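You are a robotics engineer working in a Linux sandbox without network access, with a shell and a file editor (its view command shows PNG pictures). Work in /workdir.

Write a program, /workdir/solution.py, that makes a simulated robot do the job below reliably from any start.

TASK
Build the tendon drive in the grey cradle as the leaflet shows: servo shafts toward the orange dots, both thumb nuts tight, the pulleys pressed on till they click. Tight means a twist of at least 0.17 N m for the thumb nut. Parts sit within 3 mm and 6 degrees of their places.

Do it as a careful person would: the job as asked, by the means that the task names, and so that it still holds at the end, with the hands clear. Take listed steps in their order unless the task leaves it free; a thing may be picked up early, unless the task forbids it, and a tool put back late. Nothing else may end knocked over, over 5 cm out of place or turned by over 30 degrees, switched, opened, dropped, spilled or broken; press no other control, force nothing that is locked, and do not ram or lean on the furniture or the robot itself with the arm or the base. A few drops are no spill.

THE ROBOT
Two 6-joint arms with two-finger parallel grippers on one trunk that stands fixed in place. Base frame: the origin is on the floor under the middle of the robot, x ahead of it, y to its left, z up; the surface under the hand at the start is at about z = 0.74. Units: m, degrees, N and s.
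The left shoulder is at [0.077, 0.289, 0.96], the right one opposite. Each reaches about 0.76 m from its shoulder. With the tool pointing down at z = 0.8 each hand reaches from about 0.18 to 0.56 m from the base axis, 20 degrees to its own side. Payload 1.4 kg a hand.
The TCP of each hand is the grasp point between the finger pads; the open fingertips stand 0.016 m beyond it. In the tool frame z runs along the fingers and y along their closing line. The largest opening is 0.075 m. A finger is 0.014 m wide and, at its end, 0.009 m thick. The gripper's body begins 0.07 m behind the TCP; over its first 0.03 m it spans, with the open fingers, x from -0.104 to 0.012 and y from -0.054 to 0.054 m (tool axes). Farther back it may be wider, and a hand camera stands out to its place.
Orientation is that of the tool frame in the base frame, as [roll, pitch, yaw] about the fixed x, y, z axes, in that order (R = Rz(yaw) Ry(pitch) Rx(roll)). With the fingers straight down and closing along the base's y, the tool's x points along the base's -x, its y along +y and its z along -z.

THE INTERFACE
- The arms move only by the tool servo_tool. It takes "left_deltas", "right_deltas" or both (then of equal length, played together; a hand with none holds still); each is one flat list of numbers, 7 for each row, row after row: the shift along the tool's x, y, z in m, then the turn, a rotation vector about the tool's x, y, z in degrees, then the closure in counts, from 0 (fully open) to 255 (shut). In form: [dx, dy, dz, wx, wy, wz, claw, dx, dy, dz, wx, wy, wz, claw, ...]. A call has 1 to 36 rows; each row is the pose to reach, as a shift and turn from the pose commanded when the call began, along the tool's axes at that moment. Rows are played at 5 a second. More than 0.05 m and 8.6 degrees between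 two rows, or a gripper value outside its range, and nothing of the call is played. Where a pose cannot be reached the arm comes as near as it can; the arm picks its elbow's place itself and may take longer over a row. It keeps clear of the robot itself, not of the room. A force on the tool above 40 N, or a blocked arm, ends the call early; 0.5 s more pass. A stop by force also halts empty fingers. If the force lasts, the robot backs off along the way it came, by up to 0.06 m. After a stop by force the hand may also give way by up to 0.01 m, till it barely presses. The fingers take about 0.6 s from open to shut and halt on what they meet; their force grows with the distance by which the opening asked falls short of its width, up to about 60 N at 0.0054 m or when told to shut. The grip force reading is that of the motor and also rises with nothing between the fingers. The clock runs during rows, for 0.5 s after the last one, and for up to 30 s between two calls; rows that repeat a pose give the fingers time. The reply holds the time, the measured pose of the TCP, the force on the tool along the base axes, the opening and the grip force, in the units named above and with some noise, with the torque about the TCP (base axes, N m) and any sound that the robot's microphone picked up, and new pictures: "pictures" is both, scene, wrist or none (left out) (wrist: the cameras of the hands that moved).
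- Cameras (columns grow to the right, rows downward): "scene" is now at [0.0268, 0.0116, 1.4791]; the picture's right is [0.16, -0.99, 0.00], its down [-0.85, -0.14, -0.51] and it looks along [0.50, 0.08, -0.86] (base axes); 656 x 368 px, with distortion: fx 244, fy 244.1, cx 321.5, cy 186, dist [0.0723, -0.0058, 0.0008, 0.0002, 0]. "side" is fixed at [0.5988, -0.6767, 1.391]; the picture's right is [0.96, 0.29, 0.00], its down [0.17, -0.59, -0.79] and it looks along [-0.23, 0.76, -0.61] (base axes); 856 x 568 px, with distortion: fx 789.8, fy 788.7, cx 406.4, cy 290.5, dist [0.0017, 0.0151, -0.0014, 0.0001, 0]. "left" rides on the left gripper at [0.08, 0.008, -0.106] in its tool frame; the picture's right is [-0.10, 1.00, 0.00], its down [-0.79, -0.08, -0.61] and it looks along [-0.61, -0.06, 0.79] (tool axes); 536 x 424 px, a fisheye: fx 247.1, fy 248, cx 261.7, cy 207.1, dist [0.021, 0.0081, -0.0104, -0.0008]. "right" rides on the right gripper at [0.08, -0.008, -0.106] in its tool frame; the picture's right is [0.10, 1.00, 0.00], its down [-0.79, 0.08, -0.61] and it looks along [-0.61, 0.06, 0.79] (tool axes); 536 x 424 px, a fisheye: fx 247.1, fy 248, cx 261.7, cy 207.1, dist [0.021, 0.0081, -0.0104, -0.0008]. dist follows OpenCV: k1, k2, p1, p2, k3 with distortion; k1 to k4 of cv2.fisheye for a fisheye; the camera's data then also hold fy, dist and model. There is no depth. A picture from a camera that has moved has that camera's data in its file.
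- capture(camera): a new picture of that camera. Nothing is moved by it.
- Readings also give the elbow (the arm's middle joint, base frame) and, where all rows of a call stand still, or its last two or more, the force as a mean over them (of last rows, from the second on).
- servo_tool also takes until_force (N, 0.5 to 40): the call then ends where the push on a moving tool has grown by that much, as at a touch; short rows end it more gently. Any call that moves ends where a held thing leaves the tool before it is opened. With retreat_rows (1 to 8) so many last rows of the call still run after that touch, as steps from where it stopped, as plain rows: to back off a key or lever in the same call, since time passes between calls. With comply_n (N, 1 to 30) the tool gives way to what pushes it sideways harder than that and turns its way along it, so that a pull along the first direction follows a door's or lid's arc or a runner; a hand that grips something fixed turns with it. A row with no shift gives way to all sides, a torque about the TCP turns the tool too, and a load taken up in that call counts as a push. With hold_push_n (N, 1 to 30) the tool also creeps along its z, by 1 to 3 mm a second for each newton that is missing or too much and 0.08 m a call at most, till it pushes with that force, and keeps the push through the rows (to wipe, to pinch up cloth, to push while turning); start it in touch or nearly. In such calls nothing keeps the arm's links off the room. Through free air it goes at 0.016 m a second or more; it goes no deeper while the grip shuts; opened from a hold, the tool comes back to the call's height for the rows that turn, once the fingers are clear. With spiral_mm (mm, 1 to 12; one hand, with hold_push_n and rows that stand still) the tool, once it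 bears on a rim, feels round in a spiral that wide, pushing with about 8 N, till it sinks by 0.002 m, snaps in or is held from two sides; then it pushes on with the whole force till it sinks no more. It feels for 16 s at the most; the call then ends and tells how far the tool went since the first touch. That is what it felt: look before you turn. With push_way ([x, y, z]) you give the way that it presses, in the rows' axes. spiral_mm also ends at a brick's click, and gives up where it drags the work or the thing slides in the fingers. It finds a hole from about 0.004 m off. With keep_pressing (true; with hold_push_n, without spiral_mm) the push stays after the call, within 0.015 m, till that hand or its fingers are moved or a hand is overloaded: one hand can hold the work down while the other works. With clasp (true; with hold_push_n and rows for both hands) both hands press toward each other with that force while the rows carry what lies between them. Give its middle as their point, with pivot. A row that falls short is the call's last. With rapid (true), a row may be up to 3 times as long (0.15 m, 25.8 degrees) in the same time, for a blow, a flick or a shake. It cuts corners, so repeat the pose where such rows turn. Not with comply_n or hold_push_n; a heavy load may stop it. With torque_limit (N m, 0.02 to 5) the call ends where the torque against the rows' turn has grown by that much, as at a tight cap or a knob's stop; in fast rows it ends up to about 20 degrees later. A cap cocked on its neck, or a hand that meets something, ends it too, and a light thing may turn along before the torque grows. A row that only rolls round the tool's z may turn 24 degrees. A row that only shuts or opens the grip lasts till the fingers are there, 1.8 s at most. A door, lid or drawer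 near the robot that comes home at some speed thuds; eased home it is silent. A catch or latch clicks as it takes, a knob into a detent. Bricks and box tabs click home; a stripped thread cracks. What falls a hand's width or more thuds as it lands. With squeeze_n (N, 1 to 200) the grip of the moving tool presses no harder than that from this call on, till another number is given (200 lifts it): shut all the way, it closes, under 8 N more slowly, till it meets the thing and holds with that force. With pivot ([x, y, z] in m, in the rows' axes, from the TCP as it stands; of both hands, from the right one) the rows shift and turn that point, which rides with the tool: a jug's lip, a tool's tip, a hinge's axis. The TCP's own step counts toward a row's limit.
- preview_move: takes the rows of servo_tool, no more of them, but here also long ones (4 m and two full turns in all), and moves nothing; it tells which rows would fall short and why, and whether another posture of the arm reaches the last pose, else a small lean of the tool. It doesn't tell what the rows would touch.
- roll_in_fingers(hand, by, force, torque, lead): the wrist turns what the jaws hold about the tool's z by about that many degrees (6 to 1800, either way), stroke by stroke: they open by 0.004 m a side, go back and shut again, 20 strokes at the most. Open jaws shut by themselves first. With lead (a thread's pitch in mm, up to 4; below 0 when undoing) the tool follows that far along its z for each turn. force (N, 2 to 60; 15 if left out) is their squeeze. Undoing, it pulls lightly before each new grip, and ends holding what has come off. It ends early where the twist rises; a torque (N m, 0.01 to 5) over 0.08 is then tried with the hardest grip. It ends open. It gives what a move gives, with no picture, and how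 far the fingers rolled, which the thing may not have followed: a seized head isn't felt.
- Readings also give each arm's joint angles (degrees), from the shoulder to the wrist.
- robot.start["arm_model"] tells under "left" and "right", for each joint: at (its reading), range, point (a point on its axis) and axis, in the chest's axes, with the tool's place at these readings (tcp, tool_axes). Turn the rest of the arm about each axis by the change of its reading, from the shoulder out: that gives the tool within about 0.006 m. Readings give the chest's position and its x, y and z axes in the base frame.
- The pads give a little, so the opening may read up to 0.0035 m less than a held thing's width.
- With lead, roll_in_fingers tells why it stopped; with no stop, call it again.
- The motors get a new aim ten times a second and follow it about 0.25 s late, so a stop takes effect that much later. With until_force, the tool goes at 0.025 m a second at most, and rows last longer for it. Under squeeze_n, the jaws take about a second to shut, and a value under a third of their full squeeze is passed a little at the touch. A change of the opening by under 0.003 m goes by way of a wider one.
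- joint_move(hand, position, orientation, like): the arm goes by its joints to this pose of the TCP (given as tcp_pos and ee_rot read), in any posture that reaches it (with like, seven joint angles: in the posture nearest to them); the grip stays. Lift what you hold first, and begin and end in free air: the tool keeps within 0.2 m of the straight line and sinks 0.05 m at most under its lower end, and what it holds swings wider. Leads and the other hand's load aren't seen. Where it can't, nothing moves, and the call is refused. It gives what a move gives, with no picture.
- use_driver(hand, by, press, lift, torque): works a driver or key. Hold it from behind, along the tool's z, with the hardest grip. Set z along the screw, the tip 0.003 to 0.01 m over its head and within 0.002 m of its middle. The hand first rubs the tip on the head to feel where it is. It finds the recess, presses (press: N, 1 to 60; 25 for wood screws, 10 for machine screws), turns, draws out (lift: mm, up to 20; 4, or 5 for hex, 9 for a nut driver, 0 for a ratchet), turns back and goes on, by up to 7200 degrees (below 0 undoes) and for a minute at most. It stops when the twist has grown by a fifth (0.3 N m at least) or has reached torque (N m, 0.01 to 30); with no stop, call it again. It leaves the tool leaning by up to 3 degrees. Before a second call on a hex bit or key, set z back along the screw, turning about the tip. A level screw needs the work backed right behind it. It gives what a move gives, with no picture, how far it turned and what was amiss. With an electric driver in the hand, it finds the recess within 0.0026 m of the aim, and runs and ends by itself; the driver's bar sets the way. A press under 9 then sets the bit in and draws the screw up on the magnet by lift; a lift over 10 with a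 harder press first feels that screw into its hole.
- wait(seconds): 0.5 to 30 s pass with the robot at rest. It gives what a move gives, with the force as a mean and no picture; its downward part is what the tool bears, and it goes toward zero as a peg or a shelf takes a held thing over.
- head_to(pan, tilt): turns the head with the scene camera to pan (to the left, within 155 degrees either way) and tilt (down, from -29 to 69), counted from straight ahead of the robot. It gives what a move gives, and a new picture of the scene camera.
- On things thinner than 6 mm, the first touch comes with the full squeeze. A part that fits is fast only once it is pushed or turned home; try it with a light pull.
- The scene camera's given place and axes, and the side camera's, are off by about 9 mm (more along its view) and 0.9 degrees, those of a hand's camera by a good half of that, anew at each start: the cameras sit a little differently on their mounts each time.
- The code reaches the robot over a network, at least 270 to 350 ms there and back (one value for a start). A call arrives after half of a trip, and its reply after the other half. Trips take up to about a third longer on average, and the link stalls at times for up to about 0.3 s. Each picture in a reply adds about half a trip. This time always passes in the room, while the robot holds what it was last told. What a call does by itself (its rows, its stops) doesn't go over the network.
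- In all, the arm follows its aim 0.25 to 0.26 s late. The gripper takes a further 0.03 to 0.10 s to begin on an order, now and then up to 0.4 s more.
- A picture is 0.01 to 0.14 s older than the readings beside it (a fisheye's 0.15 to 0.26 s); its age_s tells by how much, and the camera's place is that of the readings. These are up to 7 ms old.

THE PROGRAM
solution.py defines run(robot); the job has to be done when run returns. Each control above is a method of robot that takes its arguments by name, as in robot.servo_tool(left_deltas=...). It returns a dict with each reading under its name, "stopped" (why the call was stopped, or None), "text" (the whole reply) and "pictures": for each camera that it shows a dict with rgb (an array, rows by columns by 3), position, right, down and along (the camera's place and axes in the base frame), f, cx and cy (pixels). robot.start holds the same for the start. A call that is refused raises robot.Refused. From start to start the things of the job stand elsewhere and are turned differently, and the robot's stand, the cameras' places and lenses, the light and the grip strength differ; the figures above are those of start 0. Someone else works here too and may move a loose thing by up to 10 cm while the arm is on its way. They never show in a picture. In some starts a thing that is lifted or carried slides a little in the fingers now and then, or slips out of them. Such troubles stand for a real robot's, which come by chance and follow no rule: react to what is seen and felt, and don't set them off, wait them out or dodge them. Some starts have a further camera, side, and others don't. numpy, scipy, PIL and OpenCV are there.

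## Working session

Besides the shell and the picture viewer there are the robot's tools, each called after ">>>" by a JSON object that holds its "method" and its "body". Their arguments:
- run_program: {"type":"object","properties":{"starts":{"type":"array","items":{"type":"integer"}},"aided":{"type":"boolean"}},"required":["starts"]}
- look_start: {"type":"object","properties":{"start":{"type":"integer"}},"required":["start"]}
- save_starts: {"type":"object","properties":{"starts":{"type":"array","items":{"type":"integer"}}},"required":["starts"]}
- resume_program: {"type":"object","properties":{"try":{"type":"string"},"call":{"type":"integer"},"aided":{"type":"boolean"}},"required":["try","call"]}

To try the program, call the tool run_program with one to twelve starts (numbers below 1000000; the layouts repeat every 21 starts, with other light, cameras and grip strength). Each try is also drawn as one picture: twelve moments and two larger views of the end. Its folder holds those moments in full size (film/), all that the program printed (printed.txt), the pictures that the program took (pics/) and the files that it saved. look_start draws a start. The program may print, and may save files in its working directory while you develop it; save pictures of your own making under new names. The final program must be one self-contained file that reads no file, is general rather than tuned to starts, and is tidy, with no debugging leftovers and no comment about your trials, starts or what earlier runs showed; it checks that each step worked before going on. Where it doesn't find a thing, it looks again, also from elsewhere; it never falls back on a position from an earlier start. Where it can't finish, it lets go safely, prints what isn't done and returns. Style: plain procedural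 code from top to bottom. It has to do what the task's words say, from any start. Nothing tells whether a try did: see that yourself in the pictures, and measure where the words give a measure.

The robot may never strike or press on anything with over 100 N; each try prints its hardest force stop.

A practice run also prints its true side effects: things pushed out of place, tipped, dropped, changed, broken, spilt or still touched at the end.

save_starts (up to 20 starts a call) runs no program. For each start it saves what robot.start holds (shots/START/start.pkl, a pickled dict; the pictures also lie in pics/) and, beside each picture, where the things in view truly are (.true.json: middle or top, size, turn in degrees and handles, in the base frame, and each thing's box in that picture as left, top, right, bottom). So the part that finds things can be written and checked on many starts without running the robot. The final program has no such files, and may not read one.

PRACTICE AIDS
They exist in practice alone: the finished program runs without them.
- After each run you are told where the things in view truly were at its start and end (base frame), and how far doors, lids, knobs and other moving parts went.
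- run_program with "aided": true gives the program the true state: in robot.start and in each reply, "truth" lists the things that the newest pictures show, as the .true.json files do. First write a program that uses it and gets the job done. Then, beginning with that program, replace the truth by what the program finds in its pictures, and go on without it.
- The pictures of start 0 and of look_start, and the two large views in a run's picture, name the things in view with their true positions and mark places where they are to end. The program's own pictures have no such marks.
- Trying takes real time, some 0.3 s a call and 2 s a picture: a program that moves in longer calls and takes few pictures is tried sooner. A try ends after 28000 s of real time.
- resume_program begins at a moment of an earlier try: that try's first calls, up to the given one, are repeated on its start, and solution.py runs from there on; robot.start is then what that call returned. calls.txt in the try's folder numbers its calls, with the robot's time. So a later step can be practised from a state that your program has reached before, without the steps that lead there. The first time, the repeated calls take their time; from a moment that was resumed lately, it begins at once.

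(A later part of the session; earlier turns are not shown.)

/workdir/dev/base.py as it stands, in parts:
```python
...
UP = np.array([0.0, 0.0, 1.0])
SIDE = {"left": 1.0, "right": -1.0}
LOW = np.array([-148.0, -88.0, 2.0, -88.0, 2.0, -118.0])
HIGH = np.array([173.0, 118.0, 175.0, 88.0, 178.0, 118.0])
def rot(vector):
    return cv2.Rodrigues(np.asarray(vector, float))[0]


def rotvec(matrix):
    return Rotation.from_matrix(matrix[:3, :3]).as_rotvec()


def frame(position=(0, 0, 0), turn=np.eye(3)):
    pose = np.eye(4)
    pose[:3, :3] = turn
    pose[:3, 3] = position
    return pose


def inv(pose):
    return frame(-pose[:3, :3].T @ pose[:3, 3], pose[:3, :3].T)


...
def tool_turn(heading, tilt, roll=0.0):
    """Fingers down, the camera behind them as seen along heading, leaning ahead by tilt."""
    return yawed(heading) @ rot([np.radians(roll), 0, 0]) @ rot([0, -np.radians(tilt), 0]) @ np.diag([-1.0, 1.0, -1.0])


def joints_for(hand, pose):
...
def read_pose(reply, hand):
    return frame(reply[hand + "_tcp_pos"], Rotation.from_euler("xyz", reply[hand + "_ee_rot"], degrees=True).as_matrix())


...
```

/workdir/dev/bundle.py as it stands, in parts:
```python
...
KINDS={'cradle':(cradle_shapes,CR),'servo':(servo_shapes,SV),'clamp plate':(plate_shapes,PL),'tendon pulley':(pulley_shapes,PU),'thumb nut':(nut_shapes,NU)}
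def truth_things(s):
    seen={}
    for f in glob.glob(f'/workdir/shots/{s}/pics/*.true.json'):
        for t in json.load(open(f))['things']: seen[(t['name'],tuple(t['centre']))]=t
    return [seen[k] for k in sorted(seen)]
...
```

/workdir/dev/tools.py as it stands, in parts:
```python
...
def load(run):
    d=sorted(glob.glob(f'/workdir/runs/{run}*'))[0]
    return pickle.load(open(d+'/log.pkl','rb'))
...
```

View /workdir/start0/pics/000_side.png

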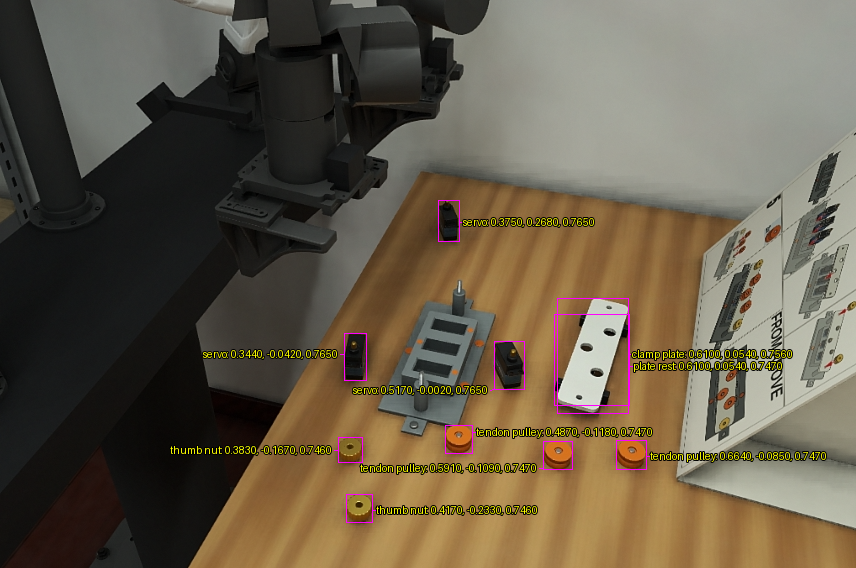

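```bash
cd /workdir; ls runs/004_start0 runs/004_start0/* | head -120; cat shots/0/pics/000_scene.true.json | head -120; cat tmp/t6.py
```

```text
runs/004_start0/calls.txt
runs/004_start0/film.png
runs/004_start0/log.pkl
runs/004_start0/printed.txt
runs/004_start0/solution.py

runs/004_start0:
calls.txt
film
film.png
log.pkl
pics
printed.txt
solution.py

runs/004_start0/film:
00_0s.png
01_7s.png
02_15s.png
03_28s.png
04_42s.png
05_55s.png
06_67s.png
07_79s.png
08_91s.png
09_104s.png
10_122s.png
11_133s.png

runs/004_start0/pics:
000_left.json
000_left.png
000_right.json
000_right.png
000_scene.json
000_scene.png
000_side.json
000_side.png
004_scene.json
004_scene.png
005_left.json
005_left.png
005_scene.json
005_scene.png
006_left.json
006_left.png
007_left.json
007_left.png
008_left.json
008_left.png
010_left.json
010_left.png
011_left.json
011_left.png
012_left.json
012_left.png
014_left.json
014_left.png
015_left.json
015_left.png
017_left.json
017_left.png
018_left.json
018_left.png
020_side.json
020_side.png
022_left.json
022_left.png
024_left.json
024_left.png
025_left.json
025_left.png
026_left.json
026_left.png
028_side.json
028_side.png
081_left.json
081_left.png
082_left.json
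082_left.png
083_left.json
083_left.png
085_left.json
085_left.png
087_right.json
087_right.png
089_right.json
089_right.png
090_right.json
090_right.png
091_right.json
091_right.png
094_right.json
094_right.png
095_side.json
095_side.png
{"time_s": 0.0, "things": [{"name": "servo", "centre": [0.375, 0.268, 0.765], "size": [0.02, 0.054, 0.05], "yaw": 27.0, "tilt": 0, "foot_top_z": [0.74, 0.79], "box": [250, 191, 267, 204]}, {"name": "servo", "centre": [0.517, -0.002, 0.765], "size": [0.02, 0.054, 0.05], "yaw": -150.0, "tilt": 0, "foot_top_z": [0.74, 0.79], "box": [336, 166, 353, 179]}, {"name": "servo", "centre": [0.344, -0.042, 0.765], "size": [0.02, 0.054, 0.05], "yaw": -167.0, "tilt": 0, "foot_top_z": [0.74, 0.79], "box": [342, 213, 360, 224]}, {"name": "clamp plate", "centre": [0.61, 0.054, 0.756], "size": [0.196, 0.046, 0.005], "yaw": -95.0, "tilt": 0, "foot_top_z": [0.754, 0.759], "box": [319, 146, 358, 161]}, {"name": "thumb nut", "centre": [0.417, -0.233, 0.746], "size": [0.025, 0.025, 0.013], "yaw": -107.0, "tilt": 0, "foot_top_z": [0.74, 0.753], "box": [407, 205, 415, 213]}, {"name": "thumb nut", "centre": [0.383, -0.167, 0.746], "size": [0.025, 0.025, 0.013], "yaw": -78.0, "tilt": 0, "foot_top_z": [0.74, 0.753], "box": [386, 211, 395, 219]}, {"name": "tendon pulley", "centre": [0.487, -0.118, 0.747], "size": [0.028, 0.028, 0.014], "yaw": 179.0, "tilt": 0, "foot_top_z": [0.74, 0.754], "box": [372, 181, 380, 190]}, {"name": "tendon pulley", "centre": [0.591, -0.109, 0.747], "size": [0.028, 0.028, 0.014], "yaw": -72.0, "tilt": 0, "foot_top_z": [0.74, 0.754], "box": [370, 158, 379, 166]}, {"name": "tendon pulley", "centre": [0.664, -0.085, 0.747], "size": [0.028, 0.028, 0.014], "yaw": -58.0, "tilt": 0, "foot_top_z": [0.74, 0.754], "box": [366, 142, 374, 150]}, {"name":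 "plate rest", "centre": [0.61, 0.054, 0.747], "size": [0.134, 0.06, 0.014], "yaw": -95.0, "tilt": 0, "foot_top_z": [0.74, 0.754]}]}import sys;sys.path.insert(0,'/workdir/dev')
from bundle import *
L=load('004')
items=[]
for s in range(21):
    d=pickle.load(open(f'shots/{s}/start.pkl','rb'))
    for h in SIDE: items.append(dict(h=h,views=[(mkview(d['pictures'][h]),d[h+'_finger_gap'])],x=np.zeros(6)))
for i in (17,18,19,20): items[0]['views'].append((mkview(L[i]['reply']['pictures']['left']),L[i]['reply']['left_finger_gap']))
for i in (70,75): items[1]['views'].append((mkview(L[i]['reply']['pictures']['right']),L[i]['reply']['right_finger_gap']))
V0=np.array([(11,20,-50),(10,15,-35),(9,10,-20),(8,8,-10),(7,5.5,2),(6,2.5,14),(5.5,1.2,16),(4.5,0,15),(-4,0,15),(-14,0.5,0),(-30,1,-20),(-50,1.5,-35)],float)
V=V0.copy()
def weights(V):
    W=[];D=[]
    for k in range(len(V)-1):
        n=max(2,int(np.linalg.norm(V0[k+1]-V0[k])/1.5))
        for t in (np.arange(n)+.5)/n:
            w=np.zeros(len(V));w[k]=1-t;w[k+1]=t;W.append(w);d=np.zeros(len(V));d[k]=-1;d[k+1]=1;D.append(d)
    return np.array(W),np.array(D)
W,D=weights(V)
sig=np.r_[[0.003]*3,[0.0055]*3]
def meas(it,v,g,rad):
    v['pose']=MOUNT[it['h']]@frame(it['x'][:3],rot(it['x'][3:]));out=[]
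    for s in (-1,1):
        P=(W@V+[0,g*500,0])*[1,s,1]/1e3;T=D@V*[1,s,1]/1e3
        tc=inv(v['pose']);uv=project(v['lens'],carry(tc,P));al=project(v['lens'],carry(tc,P+1e-3*T))-uv
        n=al[:,::-1]*[1,-1]/np.linalg.norm(al,axis=1)[:,None]*-s
        d,st=find_edges(v,uv,n,np.tile(CONTRAST[BLACK,WOOD],(len(n),1)),rad)
        Jc=-slopes(v,P,n,v['pose']);Jp=slopes(v,P,n,np.eye(4))[:,:3]*[1,s,1]/1e3
        out.append((Jc,(W[:,:,None]*Jp[:,None]).reshape(len(P),-1),d,np.clip(st/0.25,0,1)**2,uv,n))
    return [np.concatenate(o) for o in zip(*out)]
for k,rad in enumerate((25,20,12,8,5,4,3,2,2,2,2,2)):
    m=V.size;Hs=np.zeros((m,m));gs=np.zeros(m);keep=[];es=[]
    for it in items:
        H=np.zeros((m+6,m+6));g=np.zeros(m+6)
        for v,gap in it['views']:
            Jc,Jp,d,w,_,_=meas(it,v,gap,rad);w=w/(1+(d/(rad/3))**2)*0.3;J=np.c_[Jp,Jc];H+=J.T@(J*w[:,None]);g+=J.T@(w*d);es.append(np.median(abs(d)))
        H[range(m,m+6),range(m,m+6)]+=1/sig**2;g[m:]-=it['x']/sig**2
        A=np.linalg.solve(H[m:,m:],np.c_[H[m:,:m],g[m:]]);Hs+=H[:m,:m]-H[:m,m:]@A[:,:m];gs+=g[:m]-H[:m,m:]@A[:,m];keep.append(A)
    pw=np.full(m,0.3 if k>2 else 1e4)
    x=np.linalg.solve(Hs+np.diag(pw),gs-pw*(V-V0).ravel());V+=x.reshape(V.shape)
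    for it,A in zip(items,keep): it['x']+=A[:,-1]-A[:,:-1]@x
    print(rad,np.mean(es),np.max(es))
print(np.round(V,1).tolist());X=np.array([it['x'] for it in items]);print(X.mean(0),X.std(0),abs(X).max(0));print(X[:2])
ims=[]
for it in items[:4]:
    v,gap=it['views'][-1] if it is not items[0] else it['views'][3];uv=meas(it,v,gap,2)[4]
    im=cv2.resize(gam(v['raw'],0.5),None,fx=4,fy=4,interpolation=cv2.INTER_CUBIC)
    for u in uv: cv2.circle(im,tuple((u*4+1.5).round().astype(int)),1,(255,0,0),-1)
    ims.append(im[600:1150,550:1650])
sheet(ims,'a',2,0.75)
pickle.dump((V,X),open('tmp/fing.pkl','wb'))
```

```bash
cd /workdir; cat >> dev/base.py <<'EOF'

def pose_at(hand, joints):
    s = SIDE[hand]
    swing, shoulder, elbow, pitch, lean, roll = np.radians(joints)
    out = np.array([np.cos(swing), -s * np.sin(swing), 0.0])
    across = np.cross(UP, out)
    fore, level = shoulder + elbow - np.radians(13.76), shoulder + elbow + pitch - np.pi
    bend = (0.02 + 0.264 * np.sin(shoulder) + 0.25224 * np.sin(fore)) * out + (0.264 * np.cos(shoulder) + 0.25224 * np.cos(fore)) * UP
    u = out * np.cos(level) - UP * np.sin(level)
    down = np.cross(across, u)
    z = down * np.sin(lean) - s * across * np.cos(lean)
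    x = -u * np.cos(roll) + s * np.cross(z, u) * np.sin(roll)
    return frame(np.array([0.06, 0.3 * s, 0.96]) + bend + 0.074 * down + 0.044 * x + 0.1663 * z, np.column_stack([x, np.cross(z, x), z]))

EOF
cat > tmp/t9.py <<'EOF'
import sys;sys.path.insert(0,'/workdir/dev')
from bundle import *
for h in SIDE:
    T=frame([0.4,0.05,0.85],tool_turn(30,20,5));q,m=joints_for(h,T);print(q,abs(pose_at(h,q)-T).max())
CP={0:(.436,0),1:(.486,.05),2:(.436,0),3:(.486,0),4:(.486,.05),5:(.436,0),6:(.385,.15),7:(.436,0),8:(.536,0),9:(.486,.05),10:(.436,.15),11:(.486,.15),12:(.486,0),13:(.385,.05),14:(.486,0),15:(.436,.05),16:(.486,0),17:(.436,.10),18:(.385,.10),19:(.385,.05),20:(.436,.10)}
tab={}
for s in range(21):
    d=pickle.load(open(f'shots/{s}/start.pkl','rb'))
    out=[]
    for t in truth_things(s):
        x,y=t['centre'][:2]
        if t['name']=='clamp plate': tab[(x,y)]=CP[s]
        if t['name'] in KINDS:
            sg=1 if y>0 else -1
            r=np.hypot(x-0.06,abs(y)-0.3);a=np.degrees(np.arctan2(y-0.3*sg,x-0.06))
            rel=(t['yaw']+90-a+180)%360-180
            out.append(f"{t['name'].split()[-1][:2]}{r:.3f}"+(f"/{rel:.0f}" if t['name'] in('servo','clamp plate') else ''))
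    print(s,d['chest position'] if 'chest position' in d else '', 'side' in d['pictures'],' '.join(out))
print(tab)
print([k for k in d])
EOF
python3 tmp/t9.py; tail -30 runs/004_start0/printed.txt | cut -c1-220
```

```text
[ 39.0224  38.55    81.7683  56.8701 110.4061  67.6341] 7.893685705084863e-14
[44.593  42.7067 75.7643 40.942  90.3962 15.4032] 6.961098364399732e-14
0 [0.0001, -0.0, 0.96] True pl0.603/19 se0.384/-119 se0.317/123 se0.546/-93 pu0.464 pu0.564 pu0.641 nu0.349 nu0.363
1 [-0.0001, 0.0002, 0.96] True pl0.619/35 se0.413/122 se0.428/136 se0.552/-32 pu0.453 pu0.583 pu0.613 nu0.409 nu0.477
2 [-0.0002, 0.0, 0.9599] True pl0.601/-30 se0.385/-66 se0.367/50 se0.531/145 pu0.342 pu0.482 pu0.526 nu0.544 nu0.627
3 [-0.0001, -0.0, 0.9601] True pl0.579/-38 se0.417/115 se0.418/-148 se0.419/-137 pu0.429 pu0.538 pu0.656 nu0.646 nu0.701
4 [0.0, 0.0, 0.96] True pl0.649/-4 se0.404/98 se0.465/-136 se0.463/-118 pu0.412 pu0.562 pu0.698 nu0.497 nu0.651
5 [-0.0002, -0.0001, 0.9601] True pl0.574/7 se0.397/118 se0.460/-150 se0.480/170 pu0.345 pu0.468 pu0.551 nu0.413 nu0.347
6 [-0.0, 0.0001, 0.96] True pl0.513/43 se0.242/-132 se0.248/-139 se0.346/90 pu0.382 pu0.469 pu0.578 nu0.360 nu0.587
7 [0.0, 0.0, 0.96] True pl0.524/41 se0.399/-114 se0.448/169 se0.580/39 pu0.422 pu0.402 pu0.556 nu0.562 nu0.668
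8 [-0.0, -0.0001, 0.96] True pl0.644/-15 se0.486/-97 se0.515/0 se0.588/-1 pu0.424 pu0.449 pu0.418 nu0.488 nu0.708
9 [-0.0001, 0.0001, 0.96] True pl0.579/12 se0.382/-19 se0.385/45 se0.626/-156 pu0.402 pu0.409 pu0.697 nu0.394 nu0.488
10 [0.0001, -0.0001, 0.9598] True pl0.512/3 se0.271/-70 se0.332/89 se0.401/-53 pu0.389 pu0.319 pu0.383 nu0.394 nu0.530
11 [0.0001, 0.0001, 0.9599] True pl0.591/24 se0.413/161 se0.606/-39 se0.707/30 pu0.369 pu0.497 pu0.461 nu0.350 nu0.527
12 [0.0001, 0.0002, 0.96] True pl0.668/48 se0.413/-83 se0.413/82 se0.579/125 pu0.330 pu0.408 pu0.423 nu0.491 nu0.553
13 [0.0001, 0.0, 0.9601] True pl0.506/31 se0.369/-116 se0.443/66 se0.540/-98 pu0.291 pu0.369 pu0.367 nu0.258 nu0.314
14 [-0.0001, 0.0, 0.9601] True pl0.628/-22 se0.344/177 se0.406/-163 se0.425/119 pu0.381 pu0.455 pu0.507 nu0.436 nu0.569
15 [-0.0, 0.0001, 0.9598] True pl0.596/-29 se0.306/-52 se0.290/-68 se0.450/154 pu0.358 pu0.345 pu0.457 nu0.395 nu0.483
16 [0.0001, 0.0001, 0.9599] True pl0.598/-20 se0.449/177 se0.501/87 se0.615/-71 pu0.442 pu0.350 pu0.456 nu0.398 nu0.701
17 [0.0002, -0.0001, 0.9598] True pl0.615/0 se0.313/-141 se0.466/-148 se0.590/52 pu0.380 pu0.511 pu0.521 nu0.360 nu0.538
18 [-0.0001, 0.0, 0.9601] True pl0.507/29 se0.269/95 se0.344/-63 se0.523/-108 pu0.332 pu0.577 pu0.651 nu0.279 nu0.415
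19 [0.0001, -0.0, 0.96] True pl0.497/-25 se0.285/75 se0.426/-14 se0.460/148 pu0.336 pu0.280 pu0.376 nu0.347 nu0.470
20 [-0.0002, -0.0001, 0.96] True pl0.565/33 se0.386/146 se0.419/134 se0.535/81 pu0.295 pu0.380 pu0.412 nu0.517 nu0.577
{(0.61, 0.054): (0.436, 0), (0.634, 0.069): (0.486, 0.05), (0.581, 0.0): (0.436, 0), (0.584, -0.053): (0.486, 0), (0.671, 0.08): (0.486, 0.05), (0.576, -0.049): (0.436, 0), (0.563, 0.197): (0.385, 0.15), (0.542, 0.094): (0.436, 0), (0.667, -0.085): (0.536, 0), (0.619, 0.15): (0.486, 0.05), (0.548, 0.145): (0.436, 0.15), (0.625, 0.127): (0.486, 0.15), (0.666, 0.019): (0.486, 0), (0.501, 0.052): (0.385, 0.05), (0.615, -0.006): (0.486, 0), (0.575, 0.0): (0.436, 0.05), (0.62, -0.091): (0.486, 0), (0.62, 0.046): (0.436, 0.1), (0.51, 0.067): (0.385, 0.1), (0.502, -0.072): (0.385, 0.05), (0.59, 0.105): (0.436, 0.1)}
['stopped', 'text', 'time_s', 'left_tcp_pos', 'left_ee_rot', 'left_wrist_force', 'left_torque', 'left_finger_gap', 'left_grip_force', 'left_joint angles', 'left_elbow', 'right_tcp_pos', 'right_ee_rot', 'right_wrist_force', 'right_torque', 'right_finger_gap', 'right_grip_force', 'right_joint angles', 'right_elbow', 'chest position', 'chest axes', 'head pan, tilt', 'pictures', 'arm_model']
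step1_3 left t 80.0 real 1.4 err [-34.2   4.2 -14.9] [ -0.1 -19.3  -0.1] F [-1.9, 2.2, -1.0] T [0.03, -0.03, -0.02] gap 0.0001 45.8 None
step1_2 left t 81.2 real 1.1 err [-32.9   3.8 -13.6] [ -0.  -19.5  -0.1] F [-0.2, 0.1, -0.6] T [0.01, 0.0, -0.03] gap 0.0001 45.9 None
step1_1 left t 82.4 real 1.2 err [-33.3   3.9 -13.7] [  0.1 -19.5  -0.1] F [-1.0, 1.2, -0.9] T [0.01, -0.01, -0.01] gap 0.0001 45.6 None
step1_0 left t 83.7 real 1.1 err [-32.3   3.5 -12.3] [  0.2 -19.7  -0.2] F [-1.8, 2.3, -0.1] T [-0.03, -0.05, -0.04] gap 0.0001 46.1 None
step2_1 left t 84.9 real 1.1 err [-32.6   3.7 -13.2] [  0.2 -19.6  -0.1] F [-0.8, 0.2, -1.0] T [-0.04, -0.02, -0.04] gap 0.0001 45.8 None
step2_2 left t 86.1 real 1.4 err [-33.3   3.1 -14.2] [  0.2 -19.5  -0.1] F [-1.2, 0.1, -0.6] T [0.0, -0.01, -0.04] gap 0.0001 46.4 None
step2_3 left t 87.3 real 0.9 err [-33.3   3.1 -15.1] [  0.2 -19.5  -0.1] F [-0.3, 1.4, -0.9] T [-0.01, -0.01, -0.06] gap 0.0001 46.4 None
step2_4 left t 88.6 real 1.1 err [-33.6   3.2 -15.9] [  0.1 -19.5  -0.1] F [0.0, -0.2, -0.5] T [-0.01, -0.03, -0.01] gap 0.0001 46.1 None
step2_5 left t 89.9 real 1.1 err [-34.2   3.4 -16.1] [  0.1 -19.4  -0.1] F [0.6, 0.3, -1.4] T [-0.01, -0.01, -0.02] gap 0.0001 46.0 None
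step2_6 left t 91.1 real 0.9 err [-35.2   3.  -17.2] [  0.1 -19.3  -0.1] F [0.5, 0.0, -1.1] T [0.0, -0.05, -0.04] gap 0.0001 45.9 None
step2_8 left t 92.3 real 1.3 err [-35.8   3.7 -17. ] [  0.1 -19.3  -0.1] F [0.2, 0.9, -0.8] T [-0.04, -0.02, -0.02] gap 0.0001 46.0 None
step2_6 left t 93.6 real 1.0 err [-35.    3.3 -14.5] [  0.1 -19.4  -0.2] F [1.4, -0.5, -0.6] T [0.01, -0.01, -0.02] gap 0.0001 45.5 None
step2_5 left t 94.8 real 1.2 err [-34.9   3.5 -13.6] [  0.1 -19.4  -0.2] F [-0.5, 0.4, -0.1] T [0.03, 0.01, 0.0] gap 0.0001 45.9 None
step2_4 left t 96.1 real 0.9 err [-34.6   3.4 -12.6] [  0.2 -19.4  -0.2] F [-0.4, -0.1, 0.0] T [0.01, -0.01, 0.0] gap 0.0001 46.2 None
step2_3 left t 97.3 real 0.9 err [-34.1   3.  -11.6] [  0.2 -19.5  -0.2] F [-0.8, -0.3, 1.1] T [0.06, 0.03, 0.0] gap 0.0001 45.9 None
step2_2 left t 98.5 real 1.3 err [-34.    3.1 -10.4] [  0.2 -19.5  -0.2] F [-1.4, 0.8, 0.3] T [0.03, 0.02, 0.01] gap 0.0001 46.2 None
step2_1 left t 99.8 real 1.1 err [-33.2   2.9  -9.6] [  0.2 -19.7  -0.2] F [-0.7, 0.0, 0.4] T [0.06, 0.03, 0.01] gap 0.0001 46.1 None
step2_0 left t 101.0 real 1.1 err [-32.5   2.7  -9.5] [  0.3 -19.8  -0.2] F [-0.9, 0.8, -0.3] T [0.05, 0.03, 0.03] gap 0.0001 46.5 None
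over left t 103.4 real 1.8 err [-29.4   2.6 -39.7] [ -0.1 -19.2  -0.3] F [2.4, -0.7, 0.2] T [0.0, 0.05, 0.02] gap 0.0751 0.0 None
servo0 left t 105.0 real 2.8 err [-15.2   2.  -34.5] [ -0.1 -19.8  -0.3] F [-0.1, 0.0, 1.4] T [0.04, 0.02, 0.04] gap 0.0751 0.1 None
servo1 left t 108.2 real 4.0 err [-15.6   1.1 -37.3] [-17.2  -9.1  -0.4] F [-0.3, 0.4, 1.2] T [-0.05, 0.09, -0.01] gap 0.0751 0.1 None
servo2 left t 112.2 real 4.8 err [-15.8   1.5 -36.5] [  8.9 -17.2   0.3] F [0.0, -0.2, 1.3] T [0.02, 0.08, 0.0] gap 0.0751 0.0 None
servo3 left t 116.3 real 4.1 err [ -5.4  -1.6 -31.7] [-17.1 -10.3  -0.9] F [1.2, 0.0, 4.7] T [-0.12, 0.23, 0.07] gap 0.0751 0.1 None
park left t 118.4 real 1.9 err [  20.2  -10.4 -152. ] [ -4.2 -19.8  24.8] F [3.3, -1.0, 0.9] T [0.03, -0.08, -0.01] gap 0.0751 0.2 None
over right t 121.9 real 4.1 err [-3.4 -0.8  1.1] [-0.2  0.3 -0.1] F [-2.4, -1.6, -0.4] T [0.06, 0.05, -0.01] gap 0.0747 0.0 None
nut right t 123.9 real 2.7 err [0.9 1.2 2. ] [-0.4 -0.1 -0.1] F [-0.2, -0.7, 0.2] T [0.01, 0.03, 0.0] gap 0.0747 0.0 None
over right t 126.2 real 3.3 err [-0.2  1.5  1.9] [-0.5 -0.3 -0.1] F [-3.5, -1.4, 0.2] T [0.05, -0.02, 0.01] gap 0.0747 0.0 None
pulley right t 128.1 real 2.7 err [-1.7 -0.5 -3.1] [0.2 0.4 0.1] F [10.5, 4.2, -2.1] T [0.02, 0.08, 0.07] gap 0.0747 0.0 None
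over right t 129.9 real 1.8 err [-0.3  0.7  1. ] [ 0.3 -0.5  0.1] F [-4.5, -1.5, -0.3] T [-0.04, -0.05, -0.01] gap 0.0747 0.0 None
plate right t 132.5 real 3.8 err [-0.5 -1.6  0.5] [0.2 0.1 0.3] F [-2.2, -1.8, 0.0] T [0.03, 0.02, -0.01] gap 0.0747 0.1 None
```

```bash
cd /workdir; cat > dev/exp_lib.py <<'EOF'

import pickle, time
LOG = []
S = {}
CP = {(0.61, 0.054): (0.436, 0), (0.634, 0.069): (0.486, 0.05), (0.581, 0.0): (0.436, 0), (0.584, -0.053): (0.486, 0), (0.671, 0.08): (0.486, 0.05), (0.576, -0.049): (0.436, 0), (0.563, 0.197): (0.385, 0.15), (0.542, 0.094): (0.436, 0), (0.667, -0.085): (0.536, 0), (0.619, 0.15): (0.486, 0.05), (0.548, 0.145): (0.436, 0.15), (0.625, 0.127): (0.486, 0.15), (0.666, 0.019): (0.486, 0), (0.501, 0.052): (0.385, 0.05), (0.615, -0.006): (0.486, 0), (0.575, 0.0): (0.436, 0.05), (0.62, -0.091): (0.486, 0), (0.62, 0.046): (0.436, 0.1), (0.51, 0.067): (0.385, 0.1), (0.502, -0.072): (0.385, 0.05), (0.59, 0.105): (0.436, 0.1)}
BAND = np.array([0.16, 0.5, 0.33, 0.38, 0.17, 0.25])


def call(robot, name, tag="", **kw):
    t = time.time()
    r = getattr(robot, name)(**kw)
    LOG.append(dict(name=name, tag=tag, kw=kw, cmd={h: S["cmd"][h].copy() for h in SIDE}, reply=r, real=time.time() - t))
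    if "left_tcp_pos" in r:
        S["last"] = r
    return r


def begin(robot):
    S["last"] = robot.start
    S["cmd"] = {h: read_pose(robot.start, h) for h in SIDE}
    S["claw"] = {h: 0 for h in SIDE}
    LOG.append(dict(name="start", tag="start", kw={}, cmd={h: S["cmd"][h].copy() for h in SIDE}, reply=robot.start, real=0))


def finish():
    pickle.dump(LOG, open("log.pkl", "wb"))


def ok(hand, T):
    q, m = joints_for(hand, T)
    return m > 0.003 and (q > LOW + 1).all() and (q < HIGH - 1).all()


def play(robot, hand, poses, tag="", **kw):
    rows = []
    for T in poses:
        d = inv(S["cmd"][hand]) @ T
        rows += list(d[:3, 3]) + list(np.degrees(rotvec(d))) + [S["claw"][hand]]
    S["cmd"][hand] = poses[-1].copy()
    r = call(robot, "servo_tool", tag, **{hand + "_deltas": [float(v) for v in rows]}, **kw)
    T = read_pose(r, hand)
    print(tag, hand, "t", r["time_s"], "real %.1f" % LOG[-1]["real"], "err", np.round((T - poses[-1])[:3, 3] * 1000, 1), np.round(joints_for(hand, T)[0] - joints_for(hand, poses[-1])[0], 2), "F", r[hand + "_wrist_force"], "T", r[hand + "_torque"], "gap", r[hand + "_finger_gap"], r[hand + "_grip_force"], r["stopped"], "REACH" if "out of reach" in r["text"] else "")
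    return r


def line(a, b, step=0.035):
    w = rotvec(b[:3, :3] @ a[:3, :3].T)
    n = int(max(1, np.ceil(np.linalg.norm((b - a)[:3, 3]) / step), np.ceil(np.degrees(np.linalg.norm(w)) / 7.5)))
    return [frame(a[:3, 3] + (b - a)[:3, 3] * k / n, rot(w * k / n) @ a[:3, :3]) for k in range(1, n + 1)]


def jline(hand, a, b, step=0.04):
    qa, qb = joints_for(hand, a)[0], joints_for(hand, b)[0]
    for n in range(1, 80):
        P_ = [pose_at(hand, qa + (qb - qa) * k / n) for k in range(n + 1)]
        if all(np.linalg.norm((p - q)[:3, 3]) < step and np.degrees(np.linalg.norm(rotvec(inv(p) @ q))) < 8 for p, q in zip(P_, P_[1:])):
            return P_[1:]


def go(robot, hand, goal, claw=None, step=0.035, hold=1, tag="", joint=False, **kw):
    if claw is not None:
        S["claw"][hand] = claw
    poses = (jline(hand, S["cmd"][hand], goal) if joint else line(S["cmd"][hand], goal, step)) + [goal] * hold
    if not all(ok(hand, T) for T in poses):
        print(tag, hand, "skipped", np.round(joints_for(hand, goal)[0]))
        return None
    while len(poses) > 36:
        play(robot, hand, poses[:30], "via")
        poses = poses[30:]
    return play(robot, hand, poses, tag, **kw)


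def P(x, y, z, heading=0, tilt=0, roll=0):
    return frame([x, y, z], tool_turn(heading, tilt, roll))


def cradle_of(robot):
    for t in robot.start["truth"]:
        if t["name"] == "clamp plate":
            return CP[min(CP, key=lambda k: np.hypot(k[0] - t["centre"][0], k[1] - t["centre"][1]))]
EOF
cat > dev/e2.py <<'EOF'

def run(robot):
    begin(robot)
    try:
        cx, cy = cradle_of(robot)
        park = {"left": P(0.24, 0.30, 1.06, 0, 25), "right": P(0.24, -0.30, 1.06, 0, 25)}
        for h in SIDE:
            go(robot, h, park[h], tag="park", joint=True, pictures="wrist")
        call(robot, "head_to", "head", pan=0, tilt=56)
        for h, s in SIDE.items():
            a = np.degrees(np.arctan2(cy - 0.3 * s, cx - 0.06))
            for i, (back, z, hd, tilt, roll) in enumerate([(0.05, 0.93, 0, 15, 0), (0.02, 0.84, 0, 10, 0), (0.0, 0.85, 85, 0, 15), (0.03, 0.85, 45, 0, 0), (0.0, 0.85, -85, 0, -15), (0.04, 0.85, -45, 5, 0), (0.0, 0.86, 0, 35, 0), (0.09, 0.86, 0, 40, 0),
                        (0.03, 0.86, 0, 15, 25), (0.03, 0.86, 0, 15, -25), (0.02, 0.83, -a, 10, 0)]):
                hd = hd + a
                T = P(cx - back * np.cos(np.radians(hd)), cy - back * np.sin(np.radians(hd)), z, hd, tilt, roll)
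                go(robot, h, T, tag="view%d" % i, joint=True, hold=2, pictures="wrist")
            T = P(cx - 0.02, cy, 0.85, 0, 15)
            go(robot, h, T, tag="mid", joint=True)
            q = joints_for(h, T)[0]
            for sg in (1, -1):
                play(robot, h, [pose_at(h, q + sg * k * np.array([1, -1, 1, -1, 1, 1])) for k in (2, 3, 3, 2, 1, 0, 0, 0)], "from%d" % sg, pictures="wrist")
                play(robot, h, [T], "again")
                play(robot, h, [pose_at(h, q + BAND * k) for k in (2, 2, -1.7, -1.7, 1.45, 1.45, -1.25, -1.25, 1.05, 1.05, -0.9, -0.9, 0.75, 0.75, -0.6, -0.6, 0)], "degauss", pictures="wrist")
                play(robot, h, [pose_at(h, q + BAND * k * sg) for k in (3, 3, 3, 0, 0)], "lead%d" % sg)
                play(robot, h, [pose_at(h, q + BAND * k) for k in (2.6, -2.3, 2.0, -1.7, 1.5, -1.3, 1.1, -0.9, 0.7, 0)], "fast")
            call(robot, "wait", "wait", seconds=5)
            play(robot, h, [T], "again")
            for dz in (4, 8, 12, 16, 20):
                go(robot, h, P(cx - 0.02, cy, 0.85 - dz / 1000, 0, 15), tag="down%d" % dz, hold=0)
            go(robot, h, P(cx - 0.05, cy, 0.95, 0, 15), tag="up")
            go(robot, h, park[h], tag="park", joint=True)
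    finally:
        finish()
EOF
cat dev/base.py dev/exp_lib.py dev/e2.py > solution.py; python3 - <<'EOF'
import pickle
d=pickle.load(open('/workdir/runs/004_start0/log.pkl','rb'));print(d[0]['reply']['truth'][:4])
EOF
```

```text
[{'name': 'servo', 'centre': [0.375, 0.268, 0.765], 'size': [0.02, 0.054, 0.05], 'yaw': 27.0, 'tilt': 0, 'foot_top_z': [0.74, 0.79]}, {'name': 'servo', 'centre': [0.517, -0.002, 0.765], 'size': [0.02, 0.054, 0.05], 'yaw': -150.0, 'tilt': 0, 'foot_top_z': [0.74, 0.79]}, {'name': 'servo', 'centre': [0.344, -0.042, 0.765], 'size': [0.02, 0.054, 0.05], 'yaw': -167.0, 'tilt': 0, 'foot_top_z': [0.74, 0.79]}, {'name': 'clamp plate', 'centre': [0.61, 0.054, 0.756], 'size': [0.196, 0.046, 0.005], 'yaw': -95.0, 'tilt': 0, 'foot_top_z': [0.754, 0.759]}]
```

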